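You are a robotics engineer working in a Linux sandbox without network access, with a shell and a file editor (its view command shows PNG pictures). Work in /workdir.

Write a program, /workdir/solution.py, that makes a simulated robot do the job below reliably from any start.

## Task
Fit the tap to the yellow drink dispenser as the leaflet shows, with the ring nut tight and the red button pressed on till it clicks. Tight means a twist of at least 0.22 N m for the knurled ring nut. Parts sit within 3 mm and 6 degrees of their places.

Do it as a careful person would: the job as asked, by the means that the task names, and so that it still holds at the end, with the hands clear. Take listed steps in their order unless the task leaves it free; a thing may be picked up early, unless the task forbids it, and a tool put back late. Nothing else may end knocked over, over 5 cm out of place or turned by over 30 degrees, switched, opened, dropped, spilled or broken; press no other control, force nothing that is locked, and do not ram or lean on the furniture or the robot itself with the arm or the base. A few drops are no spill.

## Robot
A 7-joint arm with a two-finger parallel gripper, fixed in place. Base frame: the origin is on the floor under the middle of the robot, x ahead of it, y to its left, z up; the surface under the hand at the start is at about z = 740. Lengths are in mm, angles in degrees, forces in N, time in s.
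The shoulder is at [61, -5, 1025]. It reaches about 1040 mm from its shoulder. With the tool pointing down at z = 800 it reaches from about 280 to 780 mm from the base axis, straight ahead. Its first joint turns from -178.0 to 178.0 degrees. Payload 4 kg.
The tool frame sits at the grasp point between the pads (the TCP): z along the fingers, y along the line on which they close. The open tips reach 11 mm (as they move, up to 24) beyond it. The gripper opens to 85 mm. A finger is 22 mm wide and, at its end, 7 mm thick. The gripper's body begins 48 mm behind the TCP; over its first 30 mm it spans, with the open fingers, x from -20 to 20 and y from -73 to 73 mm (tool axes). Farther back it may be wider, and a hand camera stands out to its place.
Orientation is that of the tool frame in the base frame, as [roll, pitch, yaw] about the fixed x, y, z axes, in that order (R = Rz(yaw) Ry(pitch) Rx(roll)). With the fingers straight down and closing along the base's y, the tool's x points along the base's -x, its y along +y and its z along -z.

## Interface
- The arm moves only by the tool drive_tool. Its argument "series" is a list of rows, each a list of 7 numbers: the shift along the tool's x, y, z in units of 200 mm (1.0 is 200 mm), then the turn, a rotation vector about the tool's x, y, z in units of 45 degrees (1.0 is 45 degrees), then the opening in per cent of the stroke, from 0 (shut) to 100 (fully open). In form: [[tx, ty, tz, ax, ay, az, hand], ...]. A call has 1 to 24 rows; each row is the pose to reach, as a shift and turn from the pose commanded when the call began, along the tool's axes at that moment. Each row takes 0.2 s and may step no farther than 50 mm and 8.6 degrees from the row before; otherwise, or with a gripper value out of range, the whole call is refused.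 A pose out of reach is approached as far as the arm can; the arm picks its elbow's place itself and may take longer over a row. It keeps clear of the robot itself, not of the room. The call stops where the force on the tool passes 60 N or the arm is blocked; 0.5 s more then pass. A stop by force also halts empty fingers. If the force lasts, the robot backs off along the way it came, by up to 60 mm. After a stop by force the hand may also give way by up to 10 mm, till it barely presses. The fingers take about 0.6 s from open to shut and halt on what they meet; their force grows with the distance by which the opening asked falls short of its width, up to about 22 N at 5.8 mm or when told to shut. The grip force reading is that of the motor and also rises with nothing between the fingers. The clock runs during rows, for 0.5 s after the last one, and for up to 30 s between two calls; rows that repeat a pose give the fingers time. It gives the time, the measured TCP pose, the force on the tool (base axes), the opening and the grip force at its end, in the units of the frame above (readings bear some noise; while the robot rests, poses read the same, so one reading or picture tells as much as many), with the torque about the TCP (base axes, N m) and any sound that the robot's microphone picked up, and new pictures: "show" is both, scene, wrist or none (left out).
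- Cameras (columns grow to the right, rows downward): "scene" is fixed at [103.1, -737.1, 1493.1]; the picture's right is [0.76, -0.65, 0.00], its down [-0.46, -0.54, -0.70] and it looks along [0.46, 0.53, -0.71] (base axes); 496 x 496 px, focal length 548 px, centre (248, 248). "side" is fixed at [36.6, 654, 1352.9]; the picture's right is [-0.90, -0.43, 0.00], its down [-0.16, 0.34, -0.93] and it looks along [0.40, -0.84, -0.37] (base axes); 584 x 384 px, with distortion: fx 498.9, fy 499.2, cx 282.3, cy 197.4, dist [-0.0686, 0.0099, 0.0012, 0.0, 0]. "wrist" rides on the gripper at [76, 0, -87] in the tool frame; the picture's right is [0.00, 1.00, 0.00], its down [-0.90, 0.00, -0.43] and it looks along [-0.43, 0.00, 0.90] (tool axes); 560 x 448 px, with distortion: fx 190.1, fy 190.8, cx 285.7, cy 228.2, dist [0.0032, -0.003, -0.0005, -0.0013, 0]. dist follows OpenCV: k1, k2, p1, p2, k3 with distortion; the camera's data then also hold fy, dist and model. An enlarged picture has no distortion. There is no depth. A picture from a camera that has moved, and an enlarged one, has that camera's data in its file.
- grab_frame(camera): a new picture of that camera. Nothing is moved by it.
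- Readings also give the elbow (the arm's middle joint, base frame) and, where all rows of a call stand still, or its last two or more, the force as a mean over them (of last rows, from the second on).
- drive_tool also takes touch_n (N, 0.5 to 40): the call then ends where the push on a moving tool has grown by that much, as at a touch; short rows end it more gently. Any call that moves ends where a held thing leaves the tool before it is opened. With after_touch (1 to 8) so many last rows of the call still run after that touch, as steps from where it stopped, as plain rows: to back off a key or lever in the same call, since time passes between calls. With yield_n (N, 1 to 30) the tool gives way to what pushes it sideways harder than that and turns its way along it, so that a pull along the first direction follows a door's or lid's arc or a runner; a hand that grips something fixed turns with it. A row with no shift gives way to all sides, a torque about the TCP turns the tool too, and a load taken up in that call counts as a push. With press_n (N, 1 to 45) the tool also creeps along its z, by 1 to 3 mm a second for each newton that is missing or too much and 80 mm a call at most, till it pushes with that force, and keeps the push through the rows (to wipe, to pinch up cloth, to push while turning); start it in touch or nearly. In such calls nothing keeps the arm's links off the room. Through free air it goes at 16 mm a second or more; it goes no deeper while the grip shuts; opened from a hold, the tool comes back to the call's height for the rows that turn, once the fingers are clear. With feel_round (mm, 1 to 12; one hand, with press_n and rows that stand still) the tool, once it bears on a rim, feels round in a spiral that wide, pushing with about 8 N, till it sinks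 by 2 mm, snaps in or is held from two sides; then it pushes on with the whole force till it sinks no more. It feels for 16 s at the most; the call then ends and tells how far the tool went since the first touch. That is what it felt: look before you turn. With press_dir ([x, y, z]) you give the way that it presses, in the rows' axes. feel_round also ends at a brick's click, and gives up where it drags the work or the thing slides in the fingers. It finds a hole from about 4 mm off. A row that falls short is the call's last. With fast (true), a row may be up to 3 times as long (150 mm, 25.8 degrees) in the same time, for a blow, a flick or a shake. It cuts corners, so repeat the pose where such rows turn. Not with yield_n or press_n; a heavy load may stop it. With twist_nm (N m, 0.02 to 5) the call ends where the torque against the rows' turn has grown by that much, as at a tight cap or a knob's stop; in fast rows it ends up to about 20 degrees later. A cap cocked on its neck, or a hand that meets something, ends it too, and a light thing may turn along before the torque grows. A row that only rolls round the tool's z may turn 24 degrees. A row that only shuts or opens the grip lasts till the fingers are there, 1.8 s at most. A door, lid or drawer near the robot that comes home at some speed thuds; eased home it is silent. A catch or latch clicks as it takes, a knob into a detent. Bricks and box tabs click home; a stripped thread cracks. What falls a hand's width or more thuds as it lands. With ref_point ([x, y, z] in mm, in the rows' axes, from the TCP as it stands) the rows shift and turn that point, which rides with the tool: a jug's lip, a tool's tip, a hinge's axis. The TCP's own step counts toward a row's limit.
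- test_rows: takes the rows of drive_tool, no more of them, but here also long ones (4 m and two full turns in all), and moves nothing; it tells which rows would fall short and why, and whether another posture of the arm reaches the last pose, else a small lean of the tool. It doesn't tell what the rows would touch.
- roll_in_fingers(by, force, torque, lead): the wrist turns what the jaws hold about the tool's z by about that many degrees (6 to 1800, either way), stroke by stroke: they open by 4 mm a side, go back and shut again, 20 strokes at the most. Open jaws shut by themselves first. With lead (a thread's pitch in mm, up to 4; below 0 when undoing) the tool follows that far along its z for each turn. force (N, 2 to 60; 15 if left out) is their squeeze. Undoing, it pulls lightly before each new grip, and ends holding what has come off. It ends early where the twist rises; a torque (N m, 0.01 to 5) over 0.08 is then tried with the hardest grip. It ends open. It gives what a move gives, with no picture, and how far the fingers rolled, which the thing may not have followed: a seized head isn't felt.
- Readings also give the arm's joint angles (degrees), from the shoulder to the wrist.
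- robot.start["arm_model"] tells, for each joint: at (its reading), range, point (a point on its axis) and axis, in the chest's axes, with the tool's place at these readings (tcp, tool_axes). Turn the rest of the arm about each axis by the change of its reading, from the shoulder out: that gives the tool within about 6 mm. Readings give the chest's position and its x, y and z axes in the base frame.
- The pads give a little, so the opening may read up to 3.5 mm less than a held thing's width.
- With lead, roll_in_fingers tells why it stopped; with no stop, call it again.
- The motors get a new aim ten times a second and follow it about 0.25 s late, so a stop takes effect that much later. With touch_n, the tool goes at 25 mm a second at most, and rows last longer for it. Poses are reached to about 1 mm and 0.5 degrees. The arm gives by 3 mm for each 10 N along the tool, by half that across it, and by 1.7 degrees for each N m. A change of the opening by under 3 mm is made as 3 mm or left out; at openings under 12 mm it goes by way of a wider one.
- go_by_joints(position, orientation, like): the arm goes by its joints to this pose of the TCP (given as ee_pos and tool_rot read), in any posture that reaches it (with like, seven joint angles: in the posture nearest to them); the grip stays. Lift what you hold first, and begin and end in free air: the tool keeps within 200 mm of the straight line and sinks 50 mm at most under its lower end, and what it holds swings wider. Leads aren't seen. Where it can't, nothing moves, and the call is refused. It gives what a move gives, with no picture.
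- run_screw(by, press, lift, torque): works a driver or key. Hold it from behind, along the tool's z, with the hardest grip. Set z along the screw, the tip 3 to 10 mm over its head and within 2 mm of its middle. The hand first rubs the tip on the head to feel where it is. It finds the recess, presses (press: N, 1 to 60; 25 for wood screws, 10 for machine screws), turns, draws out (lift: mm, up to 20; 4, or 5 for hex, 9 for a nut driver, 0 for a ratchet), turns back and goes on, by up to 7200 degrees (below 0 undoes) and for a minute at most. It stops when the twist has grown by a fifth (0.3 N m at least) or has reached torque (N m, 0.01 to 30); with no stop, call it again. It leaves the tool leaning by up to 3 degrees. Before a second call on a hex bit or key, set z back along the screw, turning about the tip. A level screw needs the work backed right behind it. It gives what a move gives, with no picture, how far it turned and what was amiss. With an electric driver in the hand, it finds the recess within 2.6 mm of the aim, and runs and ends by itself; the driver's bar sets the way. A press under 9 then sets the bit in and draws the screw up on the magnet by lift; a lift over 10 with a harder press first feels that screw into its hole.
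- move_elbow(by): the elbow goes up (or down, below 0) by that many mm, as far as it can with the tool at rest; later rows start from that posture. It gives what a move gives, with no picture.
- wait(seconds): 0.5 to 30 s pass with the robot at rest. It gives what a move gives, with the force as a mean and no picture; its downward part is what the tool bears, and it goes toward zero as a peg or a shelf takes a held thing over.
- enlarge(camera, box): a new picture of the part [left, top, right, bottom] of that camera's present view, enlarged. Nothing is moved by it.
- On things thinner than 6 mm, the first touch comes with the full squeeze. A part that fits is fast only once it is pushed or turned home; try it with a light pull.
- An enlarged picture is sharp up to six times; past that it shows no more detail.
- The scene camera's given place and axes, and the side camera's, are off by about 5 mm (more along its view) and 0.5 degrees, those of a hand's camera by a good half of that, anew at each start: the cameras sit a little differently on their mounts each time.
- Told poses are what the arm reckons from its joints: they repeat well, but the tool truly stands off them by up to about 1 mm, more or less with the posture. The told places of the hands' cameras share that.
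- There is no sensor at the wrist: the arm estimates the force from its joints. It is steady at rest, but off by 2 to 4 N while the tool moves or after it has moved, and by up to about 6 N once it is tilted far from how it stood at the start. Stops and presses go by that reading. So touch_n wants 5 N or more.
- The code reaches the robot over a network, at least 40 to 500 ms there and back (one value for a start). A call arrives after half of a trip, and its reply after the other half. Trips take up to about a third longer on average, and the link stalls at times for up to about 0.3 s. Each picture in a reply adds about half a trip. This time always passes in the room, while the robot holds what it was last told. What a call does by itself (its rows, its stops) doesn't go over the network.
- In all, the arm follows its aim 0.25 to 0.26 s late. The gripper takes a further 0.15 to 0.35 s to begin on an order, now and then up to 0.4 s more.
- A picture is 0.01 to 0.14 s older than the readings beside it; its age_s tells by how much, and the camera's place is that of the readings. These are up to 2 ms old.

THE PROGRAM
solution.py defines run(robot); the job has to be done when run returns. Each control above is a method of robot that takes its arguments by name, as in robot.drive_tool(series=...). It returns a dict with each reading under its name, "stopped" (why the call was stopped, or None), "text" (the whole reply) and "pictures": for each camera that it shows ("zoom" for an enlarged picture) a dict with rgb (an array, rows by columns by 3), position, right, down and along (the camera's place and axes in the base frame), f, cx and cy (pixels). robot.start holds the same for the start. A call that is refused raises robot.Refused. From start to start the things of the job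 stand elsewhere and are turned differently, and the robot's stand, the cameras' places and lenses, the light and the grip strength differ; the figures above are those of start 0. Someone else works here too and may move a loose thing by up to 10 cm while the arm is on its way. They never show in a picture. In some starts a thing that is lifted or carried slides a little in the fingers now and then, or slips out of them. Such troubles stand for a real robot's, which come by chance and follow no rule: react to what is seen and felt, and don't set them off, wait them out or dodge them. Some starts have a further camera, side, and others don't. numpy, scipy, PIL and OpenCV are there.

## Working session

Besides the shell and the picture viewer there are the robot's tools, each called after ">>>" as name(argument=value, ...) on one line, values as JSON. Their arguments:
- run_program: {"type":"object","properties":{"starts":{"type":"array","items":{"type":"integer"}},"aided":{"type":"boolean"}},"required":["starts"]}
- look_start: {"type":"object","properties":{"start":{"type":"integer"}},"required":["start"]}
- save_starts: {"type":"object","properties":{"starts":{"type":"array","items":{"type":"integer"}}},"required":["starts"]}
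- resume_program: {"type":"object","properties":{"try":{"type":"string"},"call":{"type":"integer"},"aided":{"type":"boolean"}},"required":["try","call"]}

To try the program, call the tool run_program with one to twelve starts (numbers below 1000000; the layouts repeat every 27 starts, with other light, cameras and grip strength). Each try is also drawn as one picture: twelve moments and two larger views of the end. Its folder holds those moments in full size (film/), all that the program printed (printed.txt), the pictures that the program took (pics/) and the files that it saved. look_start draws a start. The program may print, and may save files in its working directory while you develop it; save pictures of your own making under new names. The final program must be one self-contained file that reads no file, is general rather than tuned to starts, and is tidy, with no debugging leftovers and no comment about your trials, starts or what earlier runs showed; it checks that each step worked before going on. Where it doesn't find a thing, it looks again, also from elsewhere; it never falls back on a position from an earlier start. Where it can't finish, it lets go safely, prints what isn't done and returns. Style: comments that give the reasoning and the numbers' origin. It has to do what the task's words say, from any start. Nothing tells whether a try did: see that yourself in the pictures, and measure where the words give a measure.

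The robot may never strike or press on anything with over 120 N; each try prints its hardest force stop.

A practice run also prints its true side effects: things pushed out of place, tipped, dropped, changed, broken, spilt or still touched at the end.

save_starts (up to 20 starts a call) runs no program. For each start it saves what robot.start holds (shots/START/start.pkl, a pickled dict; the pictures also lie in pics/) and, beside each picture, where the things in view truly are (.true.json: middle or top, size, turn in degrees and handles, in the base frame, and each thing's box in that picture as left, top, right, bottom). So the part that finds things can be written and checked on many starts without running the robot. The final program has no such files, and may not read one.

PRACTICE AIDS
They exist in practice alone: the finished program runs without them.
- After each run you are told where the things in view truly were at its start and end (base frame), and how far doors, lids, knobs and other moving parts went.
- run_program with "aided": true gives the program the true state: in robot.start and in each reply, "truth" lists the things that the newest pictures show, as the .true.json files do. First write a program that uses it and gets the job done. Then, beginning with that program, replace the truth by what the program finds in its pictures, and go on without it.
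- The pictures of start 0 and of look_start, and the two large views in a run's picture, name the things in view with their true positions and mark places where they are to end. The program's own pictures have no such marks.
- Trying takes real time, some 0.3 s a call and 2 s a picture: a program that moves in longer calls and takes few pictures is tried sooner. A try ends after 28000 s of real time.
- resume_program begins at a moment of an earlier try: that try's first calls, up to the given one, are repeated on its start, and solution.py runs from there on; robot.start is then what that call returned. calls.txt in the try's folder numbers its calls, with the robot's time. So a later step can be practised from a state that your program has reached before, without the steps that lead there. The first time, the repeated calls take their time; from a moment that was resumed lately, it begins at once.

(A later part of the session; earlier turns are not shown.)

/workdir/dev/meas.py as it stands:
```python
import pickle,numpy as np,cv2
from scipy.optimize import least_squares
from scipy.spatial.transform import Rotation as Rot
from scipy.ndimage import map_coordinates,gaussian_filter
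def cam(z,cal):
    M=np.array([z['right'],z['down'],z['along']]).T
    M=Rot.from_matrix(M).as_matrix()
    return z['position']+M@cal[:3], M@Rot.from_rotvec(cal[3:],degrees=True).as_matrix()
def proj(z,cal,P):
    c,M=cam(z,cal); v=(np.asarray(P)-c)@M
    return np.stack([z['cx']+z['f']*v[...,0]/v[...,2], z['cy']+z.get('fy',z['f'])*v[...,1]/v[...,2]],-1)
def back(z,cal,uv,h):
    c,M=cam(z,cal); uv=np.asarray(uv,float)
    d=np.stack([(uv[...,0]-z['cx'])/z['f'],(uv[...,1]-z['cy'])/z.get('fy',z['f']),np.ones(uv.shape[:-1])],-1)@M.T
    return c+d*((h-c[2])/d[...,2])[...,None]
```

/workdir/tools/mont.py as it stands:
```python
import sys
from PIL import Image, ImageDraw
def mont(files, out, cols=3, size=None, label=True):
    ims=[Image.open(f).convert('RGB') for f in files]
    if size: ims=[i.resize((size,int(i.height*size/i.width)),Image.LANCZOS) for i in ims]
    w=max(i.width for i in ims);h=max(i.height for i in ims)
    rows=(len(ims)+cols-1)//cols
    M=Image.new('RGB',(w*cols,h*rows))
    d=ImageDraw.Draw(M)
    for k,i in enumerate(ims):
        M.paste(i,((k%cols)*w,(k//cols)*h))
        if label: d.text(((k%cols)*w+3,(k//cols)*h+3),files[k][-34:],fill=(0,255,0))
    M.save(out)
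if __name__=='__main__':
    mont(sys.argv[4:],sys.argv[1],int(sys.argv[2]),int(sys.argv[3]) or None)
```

View /tmp/a.png

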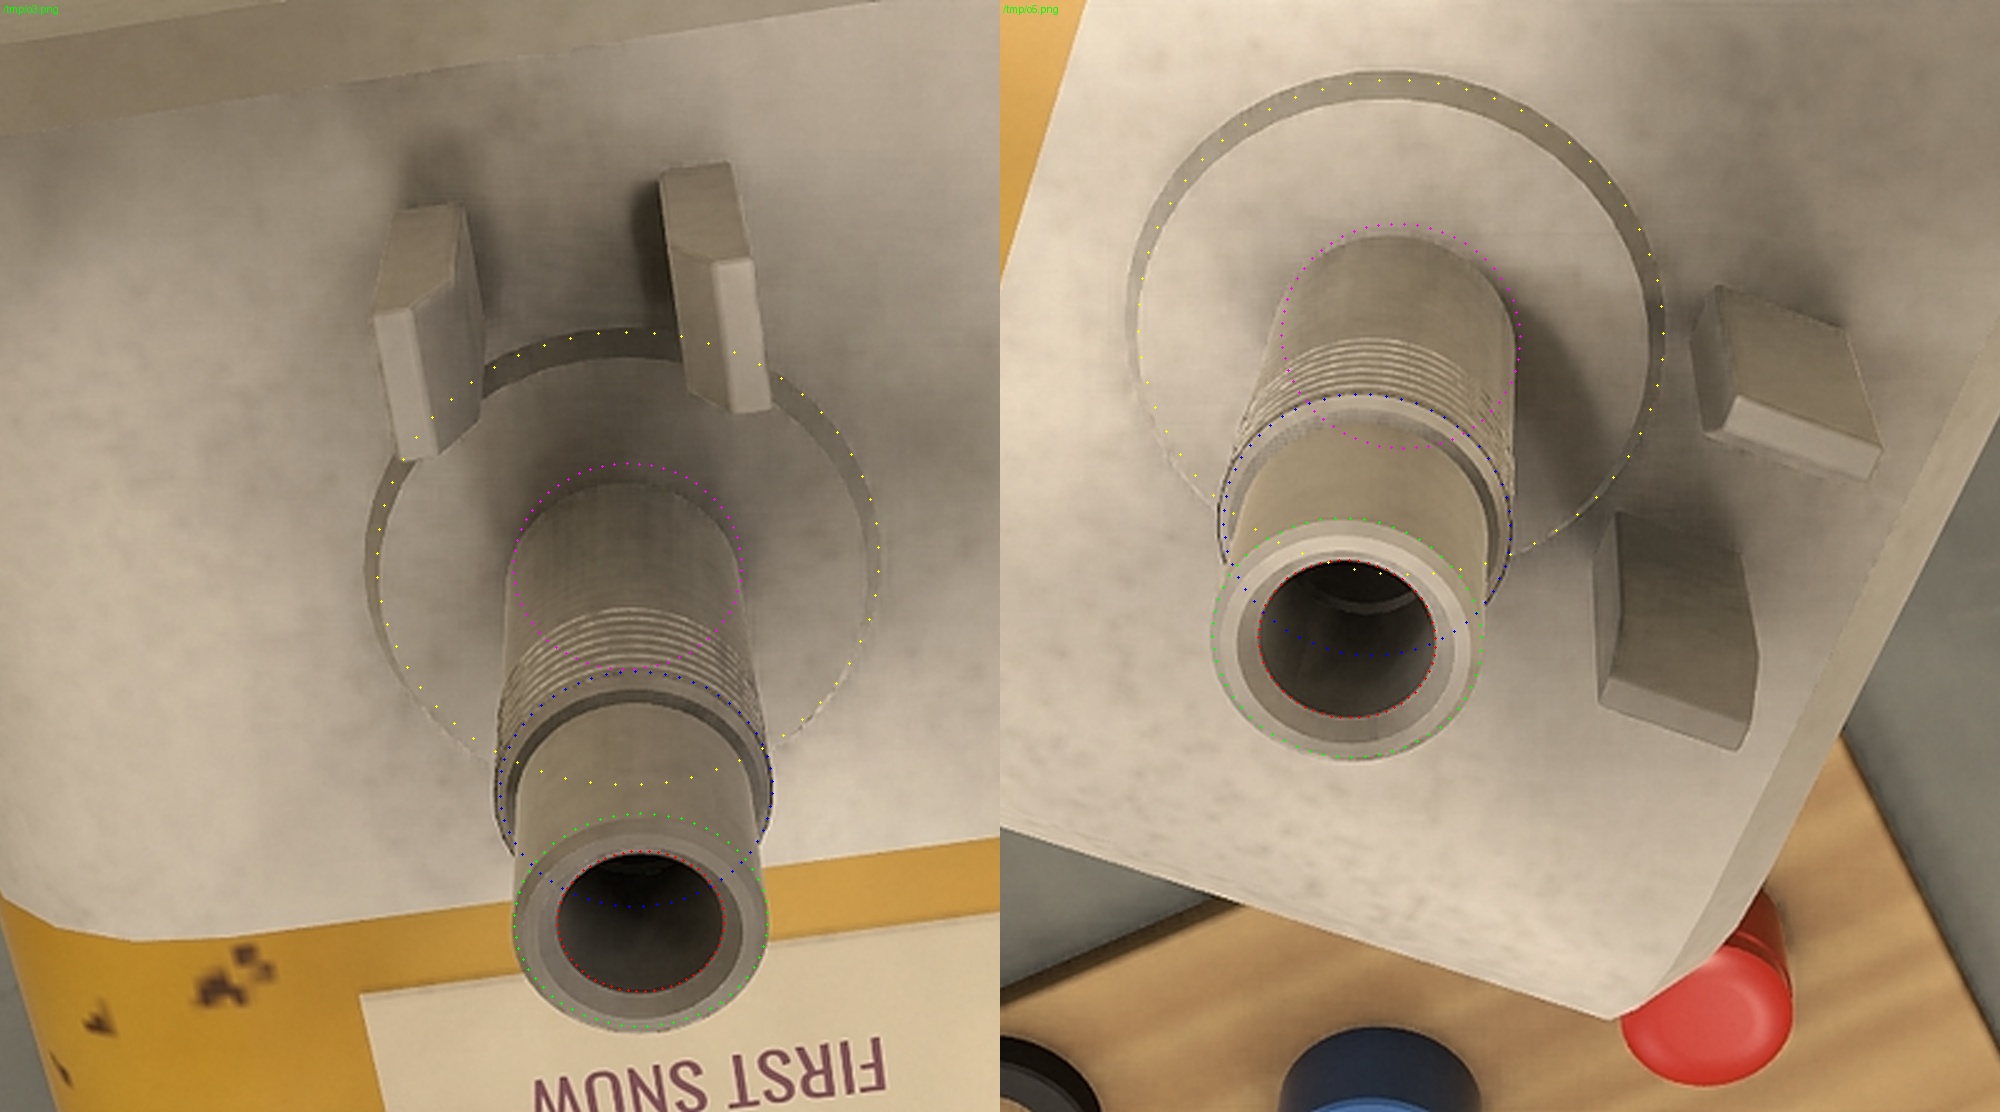

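```bash
cd /workdir; cat > dev/m4.py <<'EOF'
import sys; sys.path.insert(0,'dev')
from meas import *
from scipy.optimize import minimize
from scipy.ndimage import maximum_filter
np.set_printoptions(suppress=True,linewidth=160)
L=pickle.load(open('runs/003_start0/log.pkl','rb'))
x=pickle.load(open('/tmp/x.pkl','rb')); cal=x[4:]
th=np.linspace(0,2*np.pi,120,endpoint=False)
def grad(z):
    g=cv2.GaussianBlur(z['rgb'].astype(np.float32),(0,0),.7)
    gx=cv2.Scharr(g,-1,1,0)/32; gy=cv2.Scharr(g,-1,0,1)/32
    return np.sqrt((gx**2+gy**2).sum(2))
def score(Z,G,c,r,h):
    P=np.stack([c[0]+r*np.cos(th),c[1]+r*np.sin(th),h+0*th],1)
    return np.mean([np.sqrt(map_coordinates(g,proj(z,cal,P).T[::-1],order=1)).mean() for z,g in zip(Z,G)])
def peaks(Z,c,rs,hs,n=14):
    G=[grad(z) for z in Z]
    M=np.array([[score(Z,G,c,r,h) for r in rs] for h in hs])
    pk=np.argwhere(M==maximum_filter(M,(9,7)))
    pk=sorted(pk,key=lambda p:-M[p[0],p[1]])[:n]
    for i,j in pk: print('  r %.1f z %.1f  %.2f'%(rs[j],hs[i],M[i,j]))
print('stub')
peaks([l['zoom'] for l in L[:7]],x[:2],np.arange(5,12,.1),np.arange(905,943,.2))
peaks([l['zoom'] for l in L[:7]],x[:2],np.arange(20,25,.1),np.arange(878,892,.2),4)
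peaks([l['zoom'] for l in L[:7]],x[:2],np.arange(9,12,.1),np.arange(878,892,.2),2)
for k,(n,c,r0,h0,rs,hs) in enumerate([('seal',[434,-384],17.8,755.5,(9,19),(745,759)),('spout',[493,-410],17,767,(9,18),(745,771)),('button',[555,-402],13.5,769,(9,15),(745,773)),('nut',[496,-561],10.6,753,(9,19),(737,757)),('stem',[438,-569],7.5,779,(3,9),(737,783))]):
    Z=[l['zoom'] for l in L[7+2*k:9+2*k]]; G=[grad(z) for z in Z]
    best=max(((score(Z,G,[c[0]+dx,c[1]+dy],r0,h0+dz),dx,dy,dz) for dx in np.arange(-2,2.1,.25) for dy in np.arange(-2,2.1,.25) for dz in np.arange(-2,2.1,.5)))
    s=minimize(lambda v:-score(Z,G,v[:2],v[2],v[3]),[c[0]+best[1],c[1]+best[2],r0,h0+best[3]],method='Nelder-Mead',options=dict(initial_simplex=np.array([c[0]+best[1],c[1]+best[2],r0,h0+best[3]])+np.vstack([np.zeros(4),np.eye(4)*.2])))
    print(n,s.x.round(2))
    peaks(Z,s.x[:2],np.arange(*rs,.1),np.arange(*hs,.2),8)
EOF
python3 dev/m4.py
```

```text
stub
  r 5.6 z 939.0  7.07
  r 8.6 z 939.4  4.16
  r 6.8 z 940.2  4.09
  r 10.1 z 922.4  3.77
  r 7.1 z 942.0  3.57
  r 9.4 z 923.2  3.47
  r 9.8 z 924.4  3.46
  r 8.0 z 940.6  3.42
  r 8.6 z 923.8  3.39
  r 10.3 z 914.6  3.10
  r 8.6 z 917.2  3.09
  r 10.3 z 911.8  3.07
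  r 7.4 z 912.6  2.74
  r 7.3 z 911.0  2.70
  r 21.2 z 887.4  2.85
  r 22.5 z 883.4  2.57
  r 23.5 z 891.2  1.87
  r 10.6 z 889.2  2.56
  r 10.3 z 888.0  2.54
seal [ 433.32 -382.47   18.16  755.35]
  r 18.2 z 755.2  4.03
  r 10.7 z 755.0  3.24
  r 9.5 z 751.4  2.82
  r 11.4 z 756.8  2.67
  r 18.2 z 749.0  2.54
  r 10.4 z 749.8  2.46
  r 12.8 z 745.0  1.57
  r 15.1 z 747.2  1.41
spout [ 492.19 -408.65   17.13  767.79]
  r 17.1 z 767.8  5.10
  r 10.7 z 767.6  4.81
  r 11.6 z 768.6  4.17
  r 16.5 z 768.8  3.93
  r 14.4 z 762.2  2.27
  r 17.2 z 758.4  2.07
  r 17.2 z 749.4  2.01
  r 13.7 z 763.2  1.98
button [ 554.15 -400.79   13.34  770.  ]
  r 13.3 z 770.0  4.56
  r 13.7 z 765.6  2.52
  r 13.6 z 748.8  2.12
  r 9.0 z 755.0  1.58
  r 11.1 z 759.6  1.55
  r 9.5 z 756.2  1.54
  r 10.3 z 758.0  1.53
  r 9.3 z 761.2  1.50
nut [ 495.44 -559.9    10.6   753.75]
  r 10.6 z 753.8  8.15
  r 16.6 z 754.8  5.66
  r 11.5 z 754.6  5.18
  r 18.1 z 753.6  4.08
  r 17.8 z 752.6  3.98
  r 11.0 z 740.6  3.27
  r 14.1 z 747.4  2.99
  r 12.4 z 738.0  2.95
stem [ 436.84 -567.34    7.58  779.3 ]
  r 3.0 z 749.0  4.29
  r 3.2 z 747.0  4.19
  r 3.8 z 748.4  4.16
  r 3.0 z 743.0  4.00
  r 4.0 z 745.2  3.99
  r 4.6 z 746.8  3.78
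  r 4.1 z 752.4  3.60
  r 3.9 z 740.0  3.24
```

```bash
cd /workdir; cat > dev/m5.py <<'EOF'
import sys; sys.path.insert(0,'dev')
from meas import *
np.set_printoptions(suppress=True,linewidth=160)
L=pickle.load(open('runs/003_start0/log.pkl','rb'))
x=pickle.load(open('/tmp/x.pkl','rb')); cal=x[4:]
A=np.array([(374,316),(413,310),(438,455),(399,461),(714,263),(753,259),(771,409),(731,414)],float)
B=np.array([(1740,396),(1882,448),(1870,481),(1724,430),(1608,673),(1752,721),(1740,750),(1598,703)],float)-[1000,0]
f=lambda p:(p+[150,0]+.5)/2.5-.5
y=np.radians(-47); Rm=np.array([[np.cos(y),np.sin(y)],[-np.sin(y),np.cos(y)]])
for h in (908,910,912,914):
    a=back(L[3]['zoom'],cal,f(A),h); b=back(L[5]['zoom'],cal,f(B),h)
    print(h,((a[:,:2]-x[:2]).mean(0)-(b[:,:2]-x[:2]).mean(0)).round(2))
    print(((a[:,:2]-x[:2])@Rm.T).round(1).tolist()); print(((b[:,:2]-x[:2])@Rm.T).round(1).tolist())
C=np.array([(398,208),(460,204),(660,172),(730,162)],float)
a=back(L[3]['zoom'],cal,f(C),883.5);print(((a[:,:2]-x[:2])@Rm.T).round(1).tolist())
print((x[:2]+[.8,-1.3]-[531,-186])@Rm.T)
from PIL import Image
ims=[]
for k,c,prof in [(15,[436.84,-567.34],[(7.55,779.3),(6.7,780.5),(7.55,770.5),(5,740.7),(5,746.7)]),(16,[436.84,-567.34],[(7.55,779.3),(6.7,780.5),(7.55,770.5),(5,740.7),(5,746.7)])]:
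    z=L[k]['zoom']; im=cv2.resize(z['rgb'],None,fx=4,fy=4,interpolation=cv2.INTER_CUBIC)
    th=np.linspace(0,2*np.pi,40)
    for (r,h),col in zip(prof,[(255,0,0),(0,255,0),(0,0,255),(255,0,255),(255,255,0)]):
        P=np.stack([c[0]+r*np.cos(th),c[1]+r*np.sin(th),h+0*th],1)
        for u in (proj(z,cal,P)+.5)*4-.5: cv2.circle(im,(int(round(u[0])),int(round(u[1]))),1,col,-1)
    ims.append(im[450:1450,850:1650])
Image.fromarray(np.hstack(ims)).save('/tmp/a.png')
EOF
python3 dev/m5.py
```

```text
908 [0.07 0.63]
[[34.5, 14.1], [34.5, 11.2], [22.9, 11.5], [22.9, 14.4], [34.7, -10.9], [34.6, -13.8], [22.8, -13.7], [22.9, -10.7]]
[[23.4, 13.7], [34.9, 13.7], [35.2, 11.0], [23.3, 10.8], [22.9, -11.4], [35.1, -11.3], [35.2, -14.0], [23.1, -14.2]]
910 [ 0.21 -0.95]
[[35.1, 13.9], [35.2, 11.0], [23.7, 11.2], [23.7, 14.1], [35.4, -10.9], [35.3, -13.7], [23.6, -13.6], [23.7, -10.7]]
[[22.9, 14.4], [34.3, 14.4], [34.6, 11.7], [22.9, 11.5], [22.5, -10.4], [34.5, -10.3], [34.6, -13.0], [22.7, -13.2]]
912 [ 0.35 -2.52]
[[35.8, 13.6], [35.8, 10.7], [24.5, 10.9], [24.5, 13.9], [36.1, -10.9], [36.0, -13.7], [24.5, -13.6], [24.5, -10.7]]
[[22.5, 15.1], [33.7, 15.1], [34.0, 12.4], [22.5, 12.2], [22.0, -9.5], [33.9, -9.3], [34.1, -12.0], [22.3, -12.2]]
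914 [ 0.49 -4.1 ]
[[36.5, 13.3], [36.5, 10.5], [25.3, 10.7], [25.3, 13.6], [36.8, -10.9], [36.6, -13.6], [25.3, -13.6], [25.3, -10.7]]
[[22.1, 15.8], [33.2, 15.8], [33.4, 13.1], [22.0, 12.9], [21.6, -8.5], [33.3, -8.3], [33.5, -11.0], [21.9, -11.1]]
[[35.1, 14.0], [34.7, 8.9], [34.8, -7.7], [34.8, -13.5]]
[84.72172802 -1.05221333]
```

View /tmp/a.png

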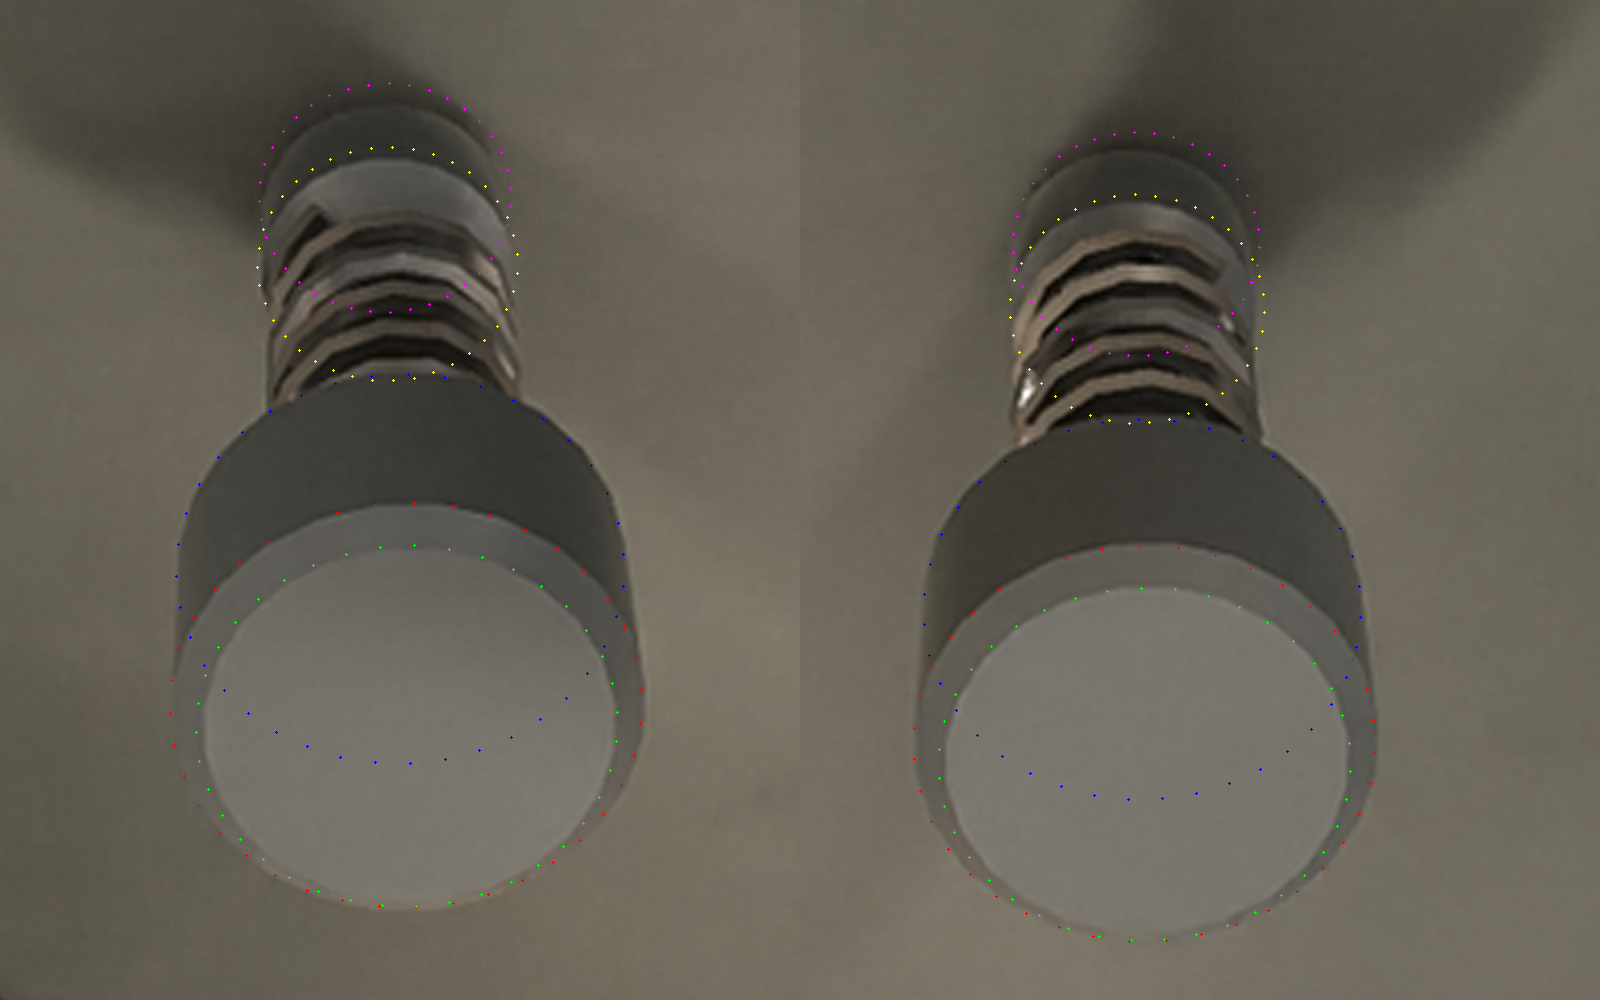

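```bash
cd /workdir; cat > dev/base1.py <<'EOF'
import numpy as np, pickle
from PIL import Image
from scipy.spatial.transform import Rotation as Rot
np.set_printoptions(suppress=True,precision=2,linewidth=200)
def down(yaw):
    c,s=np.cos(np.radians(yaw)),np.sin(np.radians(yaw))
    return np.array([[c,s,0],[s,-c,0],[0,0,-1.]])
def azim(P): return np.degrees(np.arctan2(P[1],P[0]-60))
class Arm:
    def __init__(s,robot):
        s.r=robot; s.take(robot.start); s.hand=100 if s.w>84 else 0; s.log=[]; s.sync()
    def sync(s): s.cp=s.p.copy(); s.cR=s.R.copy()
    def take(s,r):
        s.last=r
        s.p=np.array(r['ee_pos'],float); s.R=Rot.from_euler('xyz',r['tool_rot'],degrees=True).as_matrix()
        s.w=r['gripper_width']; s.q=r['joint angles']; s.F=np.array(r['wrist_force'])
        return r
    def show(s,tag=''):
        r=s.last
        print(tag,'|',r['t'],r['ee_pos'],r['tool_rot'],'cmd',s.cp,'F',r['wrist_force'],'T',r['ft_torque'],'w',r['gripper_width'],r['grasp_force'],'stop',r['stopped'], '|', [l for l in r['text'].split('\n') if not l.split(':')[0] in ('t','ee_pos','tool_rot','wrist_force','ft_torque','gripper_width','grasp_force','joint angles','elbow','chest position','chest axes','mean force') and not l.startswith('joints allow')])
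    def move(s,p=None,R=None,hand=None,step=45,hold=1,**kw):
        p=s.cp if p is None else np.array(p,float); R=s.cR if R is None else R
        if hand is not None: s.hand=hand
        d=s.cR.T@(p-s.cp); a=Rot.from_matrix(s.cR.T@R).as_rotvec(degrees=True)
        n=int(max(1,np.ceil(np.linalg.norm(d)/step),np.ceil(np.linalg.norm(a)/8.3)))
        n=min(n,24)
        rows=[list(d*k/n/200)+list(a*k/n/45)+[s.hand] for k in range(1,n+1)]
        rows=(rows+[rows[-1]]*hold)[:24]
        r=s.take(s.r.drive_tool(series=[[float(v) for v in r] for r in rows],**kw))
        s.cp=p.copy(); s.cR=R
        if r['stopped'] or 'press_n' in kw: s.sync()
        return r
    def z(s,z,**kw): return s.move([s.cp[0],s.cp[1],z],**kw)
    def grip(s,mm):
        s.hand=min(100,mm/.85)
        return s.take(s.r.drive_tool(series=[[0,0,0,0,0,0,s.hand]]*2))
    def zoom(s,P,name,half=47,camera='wrist'):
        pic=s.r.grab_frame(camera=camera)['pictures'][camera]
        v=np.array(P)-pic['position']; z=v@pic['along']
        u=pic['cx']+pic['f']*(v@pic['right'])/z; w=pic['cy']+pic['f']*(v@pic['down'])/z
        box=[int(u-half),int(w-half*.8),int(u+half),int(w+half*.8)]
        r=s.r.enlarge(camera=camera,box=box); zp=r['pictures']['zoom']
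        Image.fromarray(zp['rgb']).save(f'z_{name}.png')
        s.log.append(dict(name=name,pic=pic,zoom=zp,p=s.p,R=s.R,box=box,q=s.q,w=s.w))
        pickle.dump(s.log,open('log.pkl','wb'))
        return zp
def truth(r):
    return {t['name'].split()[-1]:t for t in r.get('truth',[])}
EOF
cat > dev/e3.py <<'EOF'
def run(robot):
    a=Arm(robot); T=truth(robot.start)
    S=np.array([587.7,-247.85,940.]); off=np.array([-.35,.9,0])
    a.move([400,-500,1000],down(-140))
    for w in (0,15,27,36,50,65):
        a.grip(w); a.z(772); a.show('above')
        a.z(750,touch_n=6,step=2); a.show('touch %d'%w)
        a.take(robot.wait(seconds=1)); a.show('  wait')
        a.z(a.cp[2]+20); a.show('  up20'); a.sync()
    a.z(850)
    P=np.array([433.75,-382.9,748]); a.move([P[0],P[1],850],down(-47),hand=50/.85)
    a.z(P[2]+25); a.show('at seal'); a.zoom(P,'seal_open',70)
    a.grip(0); a.show('gripped'); a.zoom(P,'seal_grip',70)
    a.z(1000); a.show('lifted'); a.zoom(a.p-[0,0,20],'seal_up',60)
    a.move([S[0],S[1],1000]); a.z(972); a.show('over'); a.zoom(a.p-[0,0,25],'seal_over',60)
    a.zoom(S-[0,0,10],'seal_over_sc',42,'scene')
    a.z(905,touch_n=8,step=4); a.show('down')
    a.zoom(S-[0,0,30],'seal_down_sc',42,'scene')
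    a.zoom(S-[0,0,40],'seal_down',60)
EOF
cat dev/base1.py dev/e3.py > solution.py; cat > tools/last.sh <<'EOF'
ls -d /workdir/runs/* | tail -${1:-1}
EOF
```

```text
(no output)
```

>>> run_program(starts=[0], aided=true)

```text
start 0: the program ran to its end; ended at 74 s after 53 calls; force stops 0; side effects: tap seal is still touched; picture: runs/005_start0/film.png
truly, at the start (base frame, mm): drink dispenser middle [531.0, -186.0, 840.0], turned -47.0 degrees; tap seal middle [434.0, -384.0, 752.0], turned 113.0 degrees; tap spout middle [493.0, -424.0, 758.0], turned -90.0 degrees; valve stem middle [438.0, -569.0, 760.0], turned -109.0 degrees; knurled ring nut middle [496.0, -561.0, 747.0], turned 153.0 degrees; tap button middle [555.0, -402.0, 759.0], turned -90.0 degrees
truly, at the end (base frame, mm): drink dispenser middle [531.0, -186.0, 840.0], turned -47.0 degrees; tap seal middle [589.0, -250.0, 944.0], turned 115.0 degrees; tap spout middle [493.0, -424.0, 758.0], turned -90.0 degrees; valve stem middle [438.0, -569.0, 760.0], turned -109.0 degrees; knurled ring nut middle [496.0, -561.0, 747.0], turned 153.0 degrees; tap button middle [555.0, -402.0, 759.0], turned -90.0 degrees; dispenser leaflet middle [819.0, -319.0, 873.0], turned -97.0 degrees; tap parts board middle [495.0, -440.0, 752.0], turned -90.0 degrees
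ies on the row's line, as far along as the tool got | ["stopped in row 5: the force on the tool changed by as much as was asked; the commanded pose now lies on the row's line, as far along as the tool got"]
  wait | 41.2 [399.8, -500.3, 768.3] [-179.6, 0.1, -139.8] cmd [ 400.7 -501.   768.3] F [0.5, 1.1, 1.0] T [-0.1, -0.15, -0.02] w 49.9 0.5 stop None | []
  up20 | 42.6 [400.2, -500.1, 788.2] [-179.8, -0.1, -139.8] cmd [ 400.7 -501.   788.3] F [-0.4, 2.5, -1.1] T [-0.35, -0.16, 0.12] w 49.9 0.0 stop None | []
above | 45.4 [400.3, -500.0, 771.6] [-179.9, 0.0, -139.8] cmd [ 400.2 -500.1  772. ] F [0.6, 1.2, -0.9] T [-0.11, -0.08, 0.0] w 64.8 0.2 stop None | []
touch 65 | 48.4 [400.3, -500.6, 757.7] [-180.0, 0.0, -139.8] cmd [ 400.3 -500.6  757.7] F [1.2, 3.1, 0.3] T [-0.38, 0.15, -0.03] w 65.3 0.4 stop stopped in row 10: the force on the tool changed by as much as was asked; the commanded pose now lies on the row's line, as far along as the tool got | ["stopped in row 10: the force on the tool changed by as much as was asked; the commanded pose now lies on the row's line, as far along as the tool got"]
  wait | 50.2 [399.6, -499.8, 757.7] [-179.9, 0.0, -139.8] cmd [ 400.3 -500.6  757.7] F [1.2, 2.5, -0.4] T [-0.32, 0.1, -0.07] w 64.8 0.0 stop None | []
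  up20 | 51.4 [399.8, -500.2, 777.0] [-179.8, -0.1, -139.8] cmd [ 400.3 -500.6  777.7] F [0.6, 1.6, -1.5] T [-0.27, -0.02, 0.06] w 64.8 0.1 stop None | []
at seal | 57.7 [434.7, -382.7, 773.9] [-180.0, 0.3, -47.2] cmd [ 433.75 -382.9   773.  ] F [-0.5, 2.8, -1.5] T [-0.4, -0.16, 0.11] w 49.9 0.0 stop None | []
gripped | 60.3 [434.6, -382.9, 774.4] [-180.0, 0.2, -47.2] cmd [ 433.75 -382.9   773.  ] F [-0.5, 2.9, -0.4] T [-0.35, -0.23, 0.13] w 25.2 21.2 stop None | []
lifted | 63.6 [434.5, -383.3, 1001.2] [-180.0, 0.2, -47.2] cmd [ 433.75 -382.9  1000.  ] F [-0.5, 1.5, -1.0] T [-0.23, -0.19, 0.03] w 25.2 22.4 stop None | []
over | 68.0 [589.1, -249.1, 973.2] [179.9, 0.2, -47.2] cmd [ 587.7  -247.85  972.  ] F [0.2, 2.7, 0.4] T [-0.3, -0.33, -0.08] w 25.2 21.8 stop None | []
down | 71.8 [588.9, -249.2, 966.4] [179.9, 0.3, -47.2] cmd [ 588.9 -249.2  966.4] F [-1.4, 3.1, 1.7] T [-0.44, -0.47, 0.03] w 25.2 21.8 stop stopped in row 5: the force on the tool changed by as much as was asked; the commanded pose now lies on the row's line, as far along as the tool got | ["stopped in row 5: the force on the tool changed by as much as was asked; the commanded pose now lies on the row's line, as far along as the tool got"]
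```

```bash
cd /workdir; R=$(sh tools/last.sh); head -19 $R/printed.txt; python3 tools/mont.py /tmp/a.png 4 480 $(ls -tr $R/z_*.png); tail -3 $R/calls.txt
```

```text
above | 7.5 [399.9, -500.1, 772.0] [-179.9, 0.0, -139.9] cmd [ 400. -500.  772.] F [0.0, 1.9, -0.7] T [-0.24, -0.16, 0.04] w 0.0 16.1 stop None | []
touch 0 | 9.0 [400.2, -500.3, 771.9] [-179.9, 0.0, -139.9] cmd [ 400.2 -500.3  771.9] F [-0.5, 1.8, -0.3] T [-0.27, -0.24, 0.03] w 0.0 16.0 stop stopped in row 4: the force on the tool changed by as much as was asked; the commanded pose now lies on the row's line, as far along as the tool got | ["stopped in row 4: the force on the tool changed by as much as was asked; the commanded pose now lies on the row's line, as far along as the tool got"]
  wait | 10.8 [400.3, -500.4, 771.9] [-179.8, 0.0, -139.9] cmd [ 400.2 -500.3  771.9] F [-0.3, 1.5, -0.4] T [-0.22, -0.22, 0.04] w 0.0 16.2 stop None | []
  up20 | 12.1 [400.5, -500.0, 791.6] [-179.8, 0.0, -139.9] cmd [ 400.2 -500.3  791.9] F [-0.7, 2.4, -1.5] T [-0.38, -0.23, 0.1] w 0.0 16.2 stop None | []
above | 14.9 [399.9, -500.1, 772.1] [-179.8, 0.0, -139.9] cmd [ 400.5 -500.   772. ] F [-0.6, 0.7, -1.2] T [-0.05, -0.19, 0.05] w 14.9 0.1 stop None | []
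touch 15 | 16.5 [399.9, -499.9, 772.1] [-179.9, 0.0, -139.9] cmd [ 399.9 -499.9  772.1] F [-1.4, 1.5, -1.3] T [-0.07, -0.2, 0.04] w 15.1 0.4 stop stopped in row 4: the force on the tool changed by as much as was asked; the commanded pose now lies on the row's line, as far along as the tool got | ["stopped in row 4: the force on the tool changed by as much as was asked; the commanded pose now lies on the row's line, as far along as the tool got"]
  wait | 18.3 [400.1, -500.1, 772.1] [-179.8, 0.0, -139.9] cmd [ 399.9 -499.9  772.1] F [-0.9, 1.2, -2.1] T [-0.08, -0.22, 0.02] w 14.9 0.1 stop None | []
  up20 | 19.5 [399.5, -500.0, 792.0] [-179.9, 0.0, -139.9] cmd [ 399.9 -499.9  792.1] F [0.4, 1.9, -1.0] T [-0.25, -0.21, -0.01] w 14.9 0.0 stop None | []
above | 22.4 [399.5, -500.1, 771.7] [-179.9, 0.0, -139.9] cmd [ 399.5 -500.   772. ] F [-0.8, 2.0, -1.2] T [-0.33, -0.32, 0.02] w 26.9 0.0 stop None | []
touch 27 | 24.0 [399.9, -500.6, 771.5] [-179.8, 0.0, -139.9] cmd [ 399.9 -500.6  771.5] F [0.8, 2.9, 0.5] T [-0.4, 0.03, 0.01] w 26.9 0.1 stop stopped in row 4: the force on the tool changed by as much as was asked; the commanded pose now lies on the row's line, as far along as the tool got | ["stopped in row 4: the force on the tool changed by as much as was asked; the commanded pose now lies on the row's line, as far along as the tool got"]
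  wait | 25.8 [399.9, -500.6, 771.5] [-179.8, 0.0, -139.9] cmd [ 399.9 -500.6  771.5] F [1.0, 3.0, 0.7] T [-0.4, 0.01, 0.02] w 26.9 0.1 stop None | []
  up20 | 27.1 [399.8, -500.6, 791.6] [-179.8, 0.0, -139.9] cmd [ 399.9 -500.6  791.5] F [1.0, 1.0, -1.4] T [-0.24, -0.02, 0.08] w 26.9 0.0 stop None | []
above | 29.9 [400.3, -499.8, 771.2] [-179.9, 0.0, -139.9] cmd [ 399.8 -500.6  772. ] F [0.5, 2.5, -0.7] T [-0.18, -0.09, 0.09] w 36.0 0.0 stop None | []
touch 36 | 31.7 [400.7, -500.5, 770.7] [-179.5, 0.1, -139.8] cmd [ 400.7 -500.5  770.7] F [0.4, 3.7, 0.4] T [-0.26, 0.03, -0.15] w 36.0 0.1 stop stopped in row 5: the force on the tool changed by as much as was asked; the commanded pose now lies on the row's line, as far along as the tool got | ["stopped in row 5: the force on the tool changed by as much as was asked; the commanded pose now lies on the row's line, as far along as the tool got"]
  wait | 33.5 [400.3, -500.2, 770.7] [-179.9, 0.0, -139.8] cmd [ 400.7 -500.5  770.7] F [1.7, 2.3, 1.2] T [-0.25, 0.02, -0.17] w 36.5 1.2 stop None | []
  up20 | 34.7 [399.8, -500.2, 790.0] [179.9, 0.0, -139.8] cmd [ 400.7 -500.5  790.7] F [-0.4, 3.0, -1.8] T [-0.39, -0.32, 0.05] w 36.0 0.0 stop None | []
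above | 37.5 [399.7, -500.0, 772.2] [179.9, 0.0, -139.8] cmd [ 399.8 -500.2  772. ] F [-0.1, 2.0, -1.1] T [-0.19, -0.19, 0.05] w 49.9 0.0 stop None | []
touch 50 | 39.5 [400.7, -501.0, 768.3] [-179.6, 0.1, -139.8] cmd [ 400.7 -501.   768.3] F [0.3, 1.9, 1.2] T [-0.16, -0.22, -0.01] w 49.9 0.1 stop stopped in row 5: the force on the tool changed by as much as was asked; the commanded pose now lies on the row's line, as far along as the tool got | ["stopped in row 5: the force on the tool changed by as much as was asked; the commanded pose now lies on the row's line, as far along as the tool got"]
  wait | 41.2 [399.8, -500.3, 768.3] [-179.6, 0.1, -139.8] cmd [ 400.7 -501.   768.3] F [0.5, 1.1, 1.0] T [-0.1, -0.15, -0.02] w 49.9 0.5 stop None | []
51 72.6 s enlarge
52 73.2 s grab_frame
53 73.7 s enlarge
```

View /tmp/a.png

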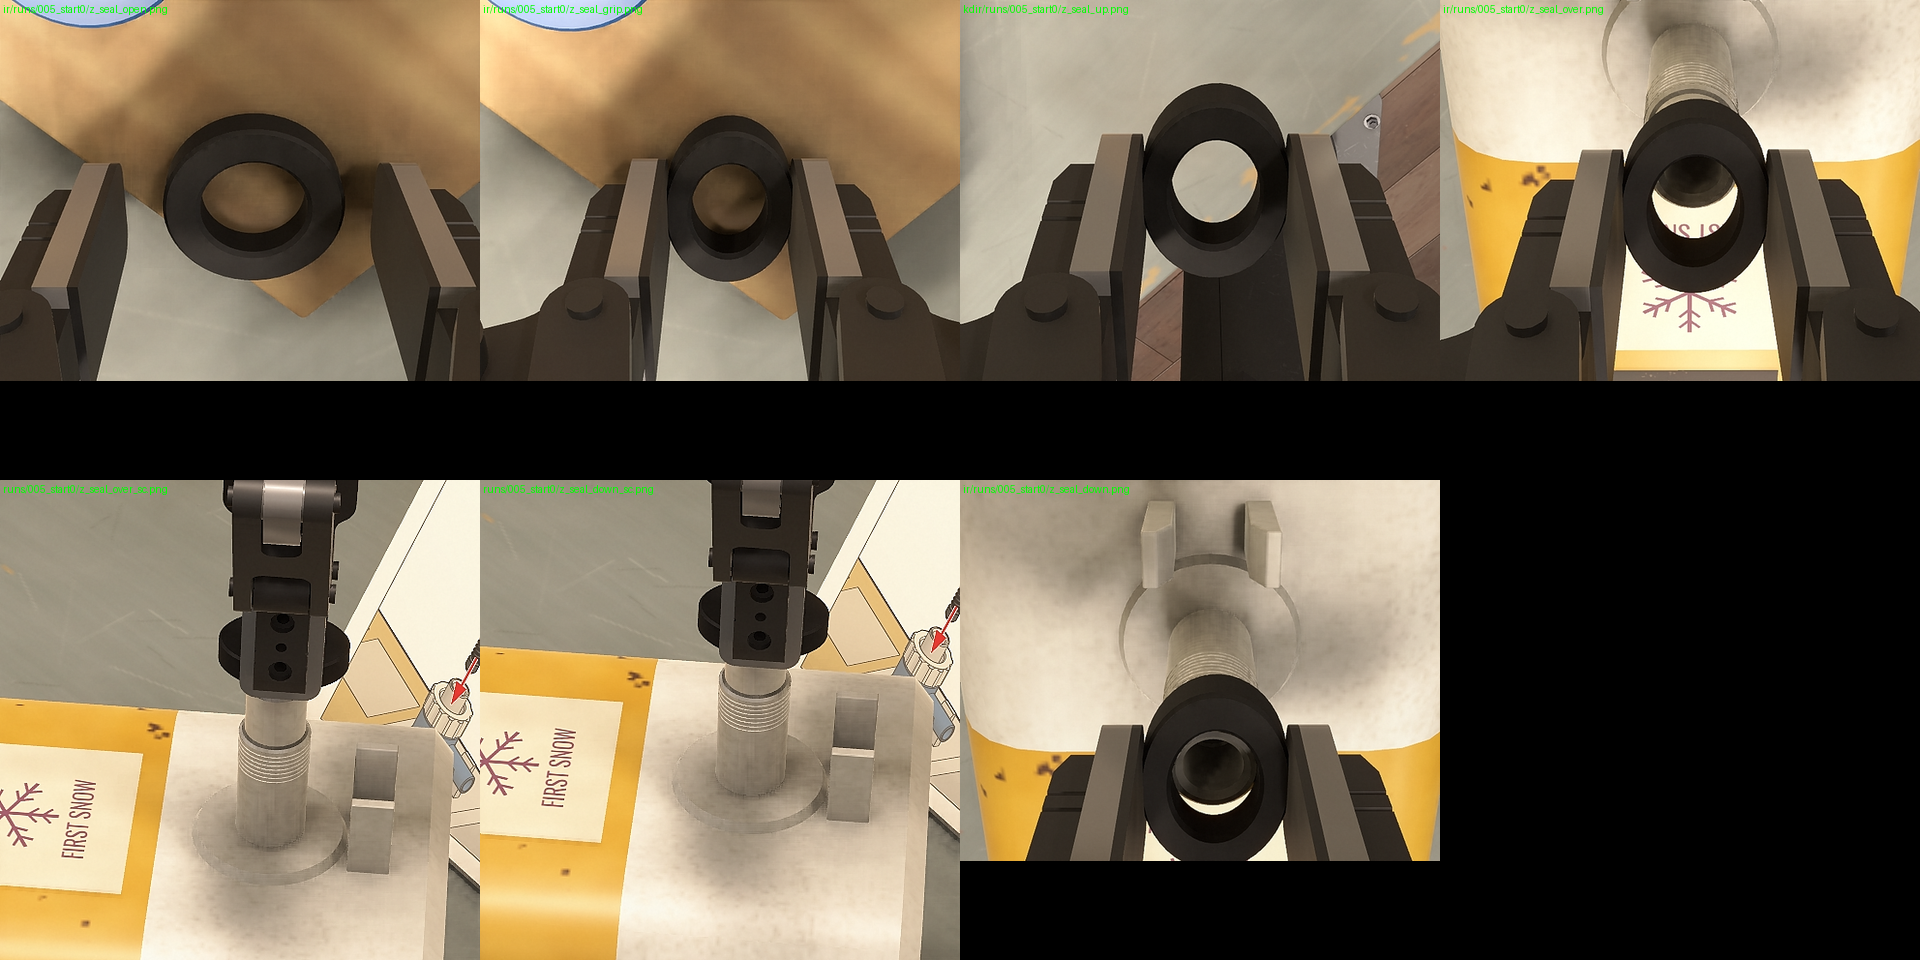

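```bash
cd /workdir; python3 - <<'EOF'
s=open('dev/base1.py').read()
s=s.replace("""        if r['stopped'] or 'press_n' in kw: s.sync()
        return r
""","""        if r['stopped'] or 'press_n' in kw: s.sync()
        elif abs(s.F[2])<4: s.cp+=.4*(s.p-s.cp)
        return r
    def fine(s,p,R=None):
        for k in range(4):
            s.move(p,R)
            if np.linalg.norm((s.p-p)[:2])<.45: break
""").replace("'stop',r['stopped'], '|'","'|'")
open('dev/base1.py','w').write(s)
EOF
cat > dev/e4.py <<'EOF'
def run(robot):
    a=Arm(robot); T=truth(robot.start)
    S=np.array([587.7,-247.85,940.]); off=np.array([-.35,.9,0])
    R=down(-47)
    P=np.array([433.75,-382.9,748]); a.move([P[0],P[1],1000],R,hand=48/.85)
    a.fine([P[0],P[1],800]); a.z(P[2]+24); a.show('at seal')
    a.grip(34); a.show('gripped'); a.zoom(P,'seal_grip',70)
    a.z(1000); a.show('lifted')
    a.move([S[0],S[1],1000]); a.fine([S[0],S[1],972]); a.show('over'); a.zoom(a.p-[0,0,25],'seal_over',60)
    a.z(905,touch_n=6,step=4); a.show('down')
    a.zoom(S-[0,0,30],'seal_down_sc',42,'scene')
    a.grip(46); a.show('open'); a.z(1000)
    a.zoom(S-[0,0,30],'seal_rel_sc',42,'scene')
    print(truth(a.r.grab_frame(camera='scene'))['seal'])
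    P=np.array([492.65,-409.1,748]); a.move([P[0],P[1],1000],down(-90),hand=48/.85)
    a.fine([P[0],P[1],800]); a.z(P[2]+24+4); a.show('at spout')
    a.grip(0); a.show('gripped')
    a.z(1000); a.show('lifted')
    a.move([S[0],S[1],1000],R); a.fine([S[0],S[1],976]); a.show('over'); a.zoom(a.p-[0,0,15],'spout_over',70)
    a.z(915,touch_n=6,step=4); a.show('down')
    a.zoom(S-[0,0,30],'spout_down_sc',42,'scene')
    a.grip(46); a.show('open'); a.z(1000)
    a.zoom(S-[0,0,30],'spout_rel_sc',42,'scene')
    print(truth(a.r.grab_frame(camera='scene')))
    P=np.array([495.9,-560.3,740]); a.move([P[0],P[1],1000],down(-47),hand=48/.85)
    a.fine([P[0],P[1],800]); a.z(P[2]+24+2); a.show('at nut')
    a.grip(0); a.show('gripped')
    a.z(1000); a.show('lifted')
    a.move([S[0],S[1],1000],R); a.fine([S[0],S[1],976]); a.show('over'); a.zoom(a.p-[0,0,15],'nut_over',70)
    a.z(930,touch_n=6,step=4); a.show('down')
    a.zoom(S-[0,0,30],'nut_down_sc',42,'scene')
    print(truth(a.r.grab_frame(camera='scene')))
EOF
cat dev/base1.py dev/e4.py > solution.py
```

```text
(no output)
```

>>> run_program(starts=[0], aided=true)

```text
start 0: the program ran to its end; ended at 84 s after 59 calls; force stops 0; side effects: tap base is still touched; tap nut is still touched; picture: runs/006_start0/film.png
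truly, at the start (base frame, mm): drink dispenser middle [531.0, -186.0, 840.0], turned -47.0 degrees; tap seal middle [434.0, -384.0, 752.0], turned 113.0 degrees; tap spout middle [493.0, -424.0, 758.0], turned -90.0 degrees; valve stem middle [438.0, -569.0, 760.0], turned -109.0 degrees; knurled ring nut middle [496.0, -561.0, 747.0], turned 153.0 degrees; tap button middle [555.0, -402.0, 759.0], turned -90.0 degrees
truly, at the end (base frame, mm): drink dispenser middle [530.0, -161.0, 840.0], turned -37.0 degrees; tap seal middle [435.0, -385.0, 752.0], turned 121.0 degrees; tap spout middle [609.0, -220.0, 897.0], turned -37.0 degrees; valve stem middle [438.0, -569.0, 760.0], turned -109.0 degrees; knurled ring nut middle [591.0, -252.0, 913.0], turned 150.0 degrees; tap button middle [555.0, -402.0, 759.0], turned -90.0 degrees; dispenser leaflet middle [819.0, -319.0, 873.0], turned -97.0 degrees; tap parts board middle [495.0, -440.0, 752.0], turned -90.0 degrees
ze': [420.0, 193.0, 265.0], 'yaw': -97.0, 'tilt': 0, 'foot_top_z': [740.0, 1005.0]}, 'board': {'name': 'tap parts board', 'centre': [495.0, -440.0, 752.0], 'size': [150.0, 190.0, 24.0], 'yaw': -90.0, 'tilt': 0, 'foot_top_z': [740.0, 764.0]}}
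at nut | 65.4 [498.0, -553.6, 766.2] [-179.8, -0.2, -47.2] cmd [ 497.22 -556.01  766.08] F [-0.1, 1.2, -0.3] T [-0.03, -0.17, 0.03] w 48.7 0.0 | []
gripped | 67.6 [497.8, -553.5, 766.0] [-179.8, -0.1, -47.2] cmd [ 497.22 -556.01  766.08] F [-0.2, 1.3, -0.8] T [-0.05, -0.19, 0.04] w 35.3 21.4 | []
lifted | 70.4 [496.6, -551.6, 935.3] [-179.9, -0.5, -47.1] cmd [ 496.97 -554.25  974.12] F [0.4, 1.2, -3.0] T [-0.19, -0.11, -0.09] w 35.3 22.3 | ['out of reach, approached as far as the arm can: row 5 (row 5: joint 4 at its end (1 is at the shoulder); short by 26.0 mm and 0.0 degrees)']
over | 78.4 [587.9, -247.5, 970.8] [180.0, -0.5, -47.1] cmd [ 587.78 -247.71  973.92] F [0.8, 2.1, -1.7] T [-0.22, -0.18, 0.0] w 35.3 21.5 | []
down | 82.7 [587.7, -248.0, 931.9] [180.0, -0.5, -47.1] cmd [ 587.7 -248.   931.9] F [-0.1, 2.0, -0.2] T [-0.25, -0.03, 0.11] w 35.3 21.6 | ["stopped in row 12: the force on the tool changed by as much as was asked; the commanded pose now lies on the row's line, as far along as the tool got"]
{'dispenser': {'name': 'drink dispenser', 'centre': [530.0, -161.0, 840.0], 'size': [274.0, 144.0, 200.0], 'yaw': -37.0, 'tilt': 0, 'foot_top_z': [740.0, 940.0]}, 'seal': {'name': 'tap seal', 'centre': [435.0, -385.0, 752.0], 'size': [36.0, 36.0, 8.0], 'yaw': 121.0, 'tilt': 0, 'foot_top_z': [748.0, 756.0]}, 'spout': {'name': 'tap spout', 'centre': [609.0, -221.0, 897.0], 'size': [62.0, 34.0, 20.0], 'yaw': -37.0, 'tilt': 0, 'foot_top_z': [887.0, 907.0]}, 'stem': {'name': 'valve stem', 'centre': [438.0, -569.0, 760.0], 'size': [15.0, 15.0, 40.0], 'yaw': -109.0, 'tilt': 0, 'foot_top_z': [740.0, 780.0]}, 'nut': {'name': 'knurled ring nut', 'centre': [591.0, -252.0, 913.0], 'size': [36.0, 36.0, 14.0], 'yaw': 150.0, 'tilt': 0, 'foot_top_z': [906.0, 920.0]}, 'button': {'name':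 'tap button', 'centre': [555.0, -402.0, 759.0], 'size': [27.0, 27.0, 23.0], 'yaw': -90.0, 'tilt': 0, 'foot_top_z': [748.0, 771.0]}, 'leaflet': {'name': 'dispenser leaflet', 'centre': [819.0, -319.0, 873.0], 'size': [420.0, 193.0, 265.0], 'yaw': -97.0, 'tilt': 0, 'foot_top_z': [740.0, 1005.0]}, 'board': {'name': 'tap parts board', 'centre': [495.0, -440.0, 752.0], 'size': [150.0, 190.0, 24.0], 'yaw': -90.0, 'tilt': 0, 'foot_top_z': [740.0, 764.0]}}
```

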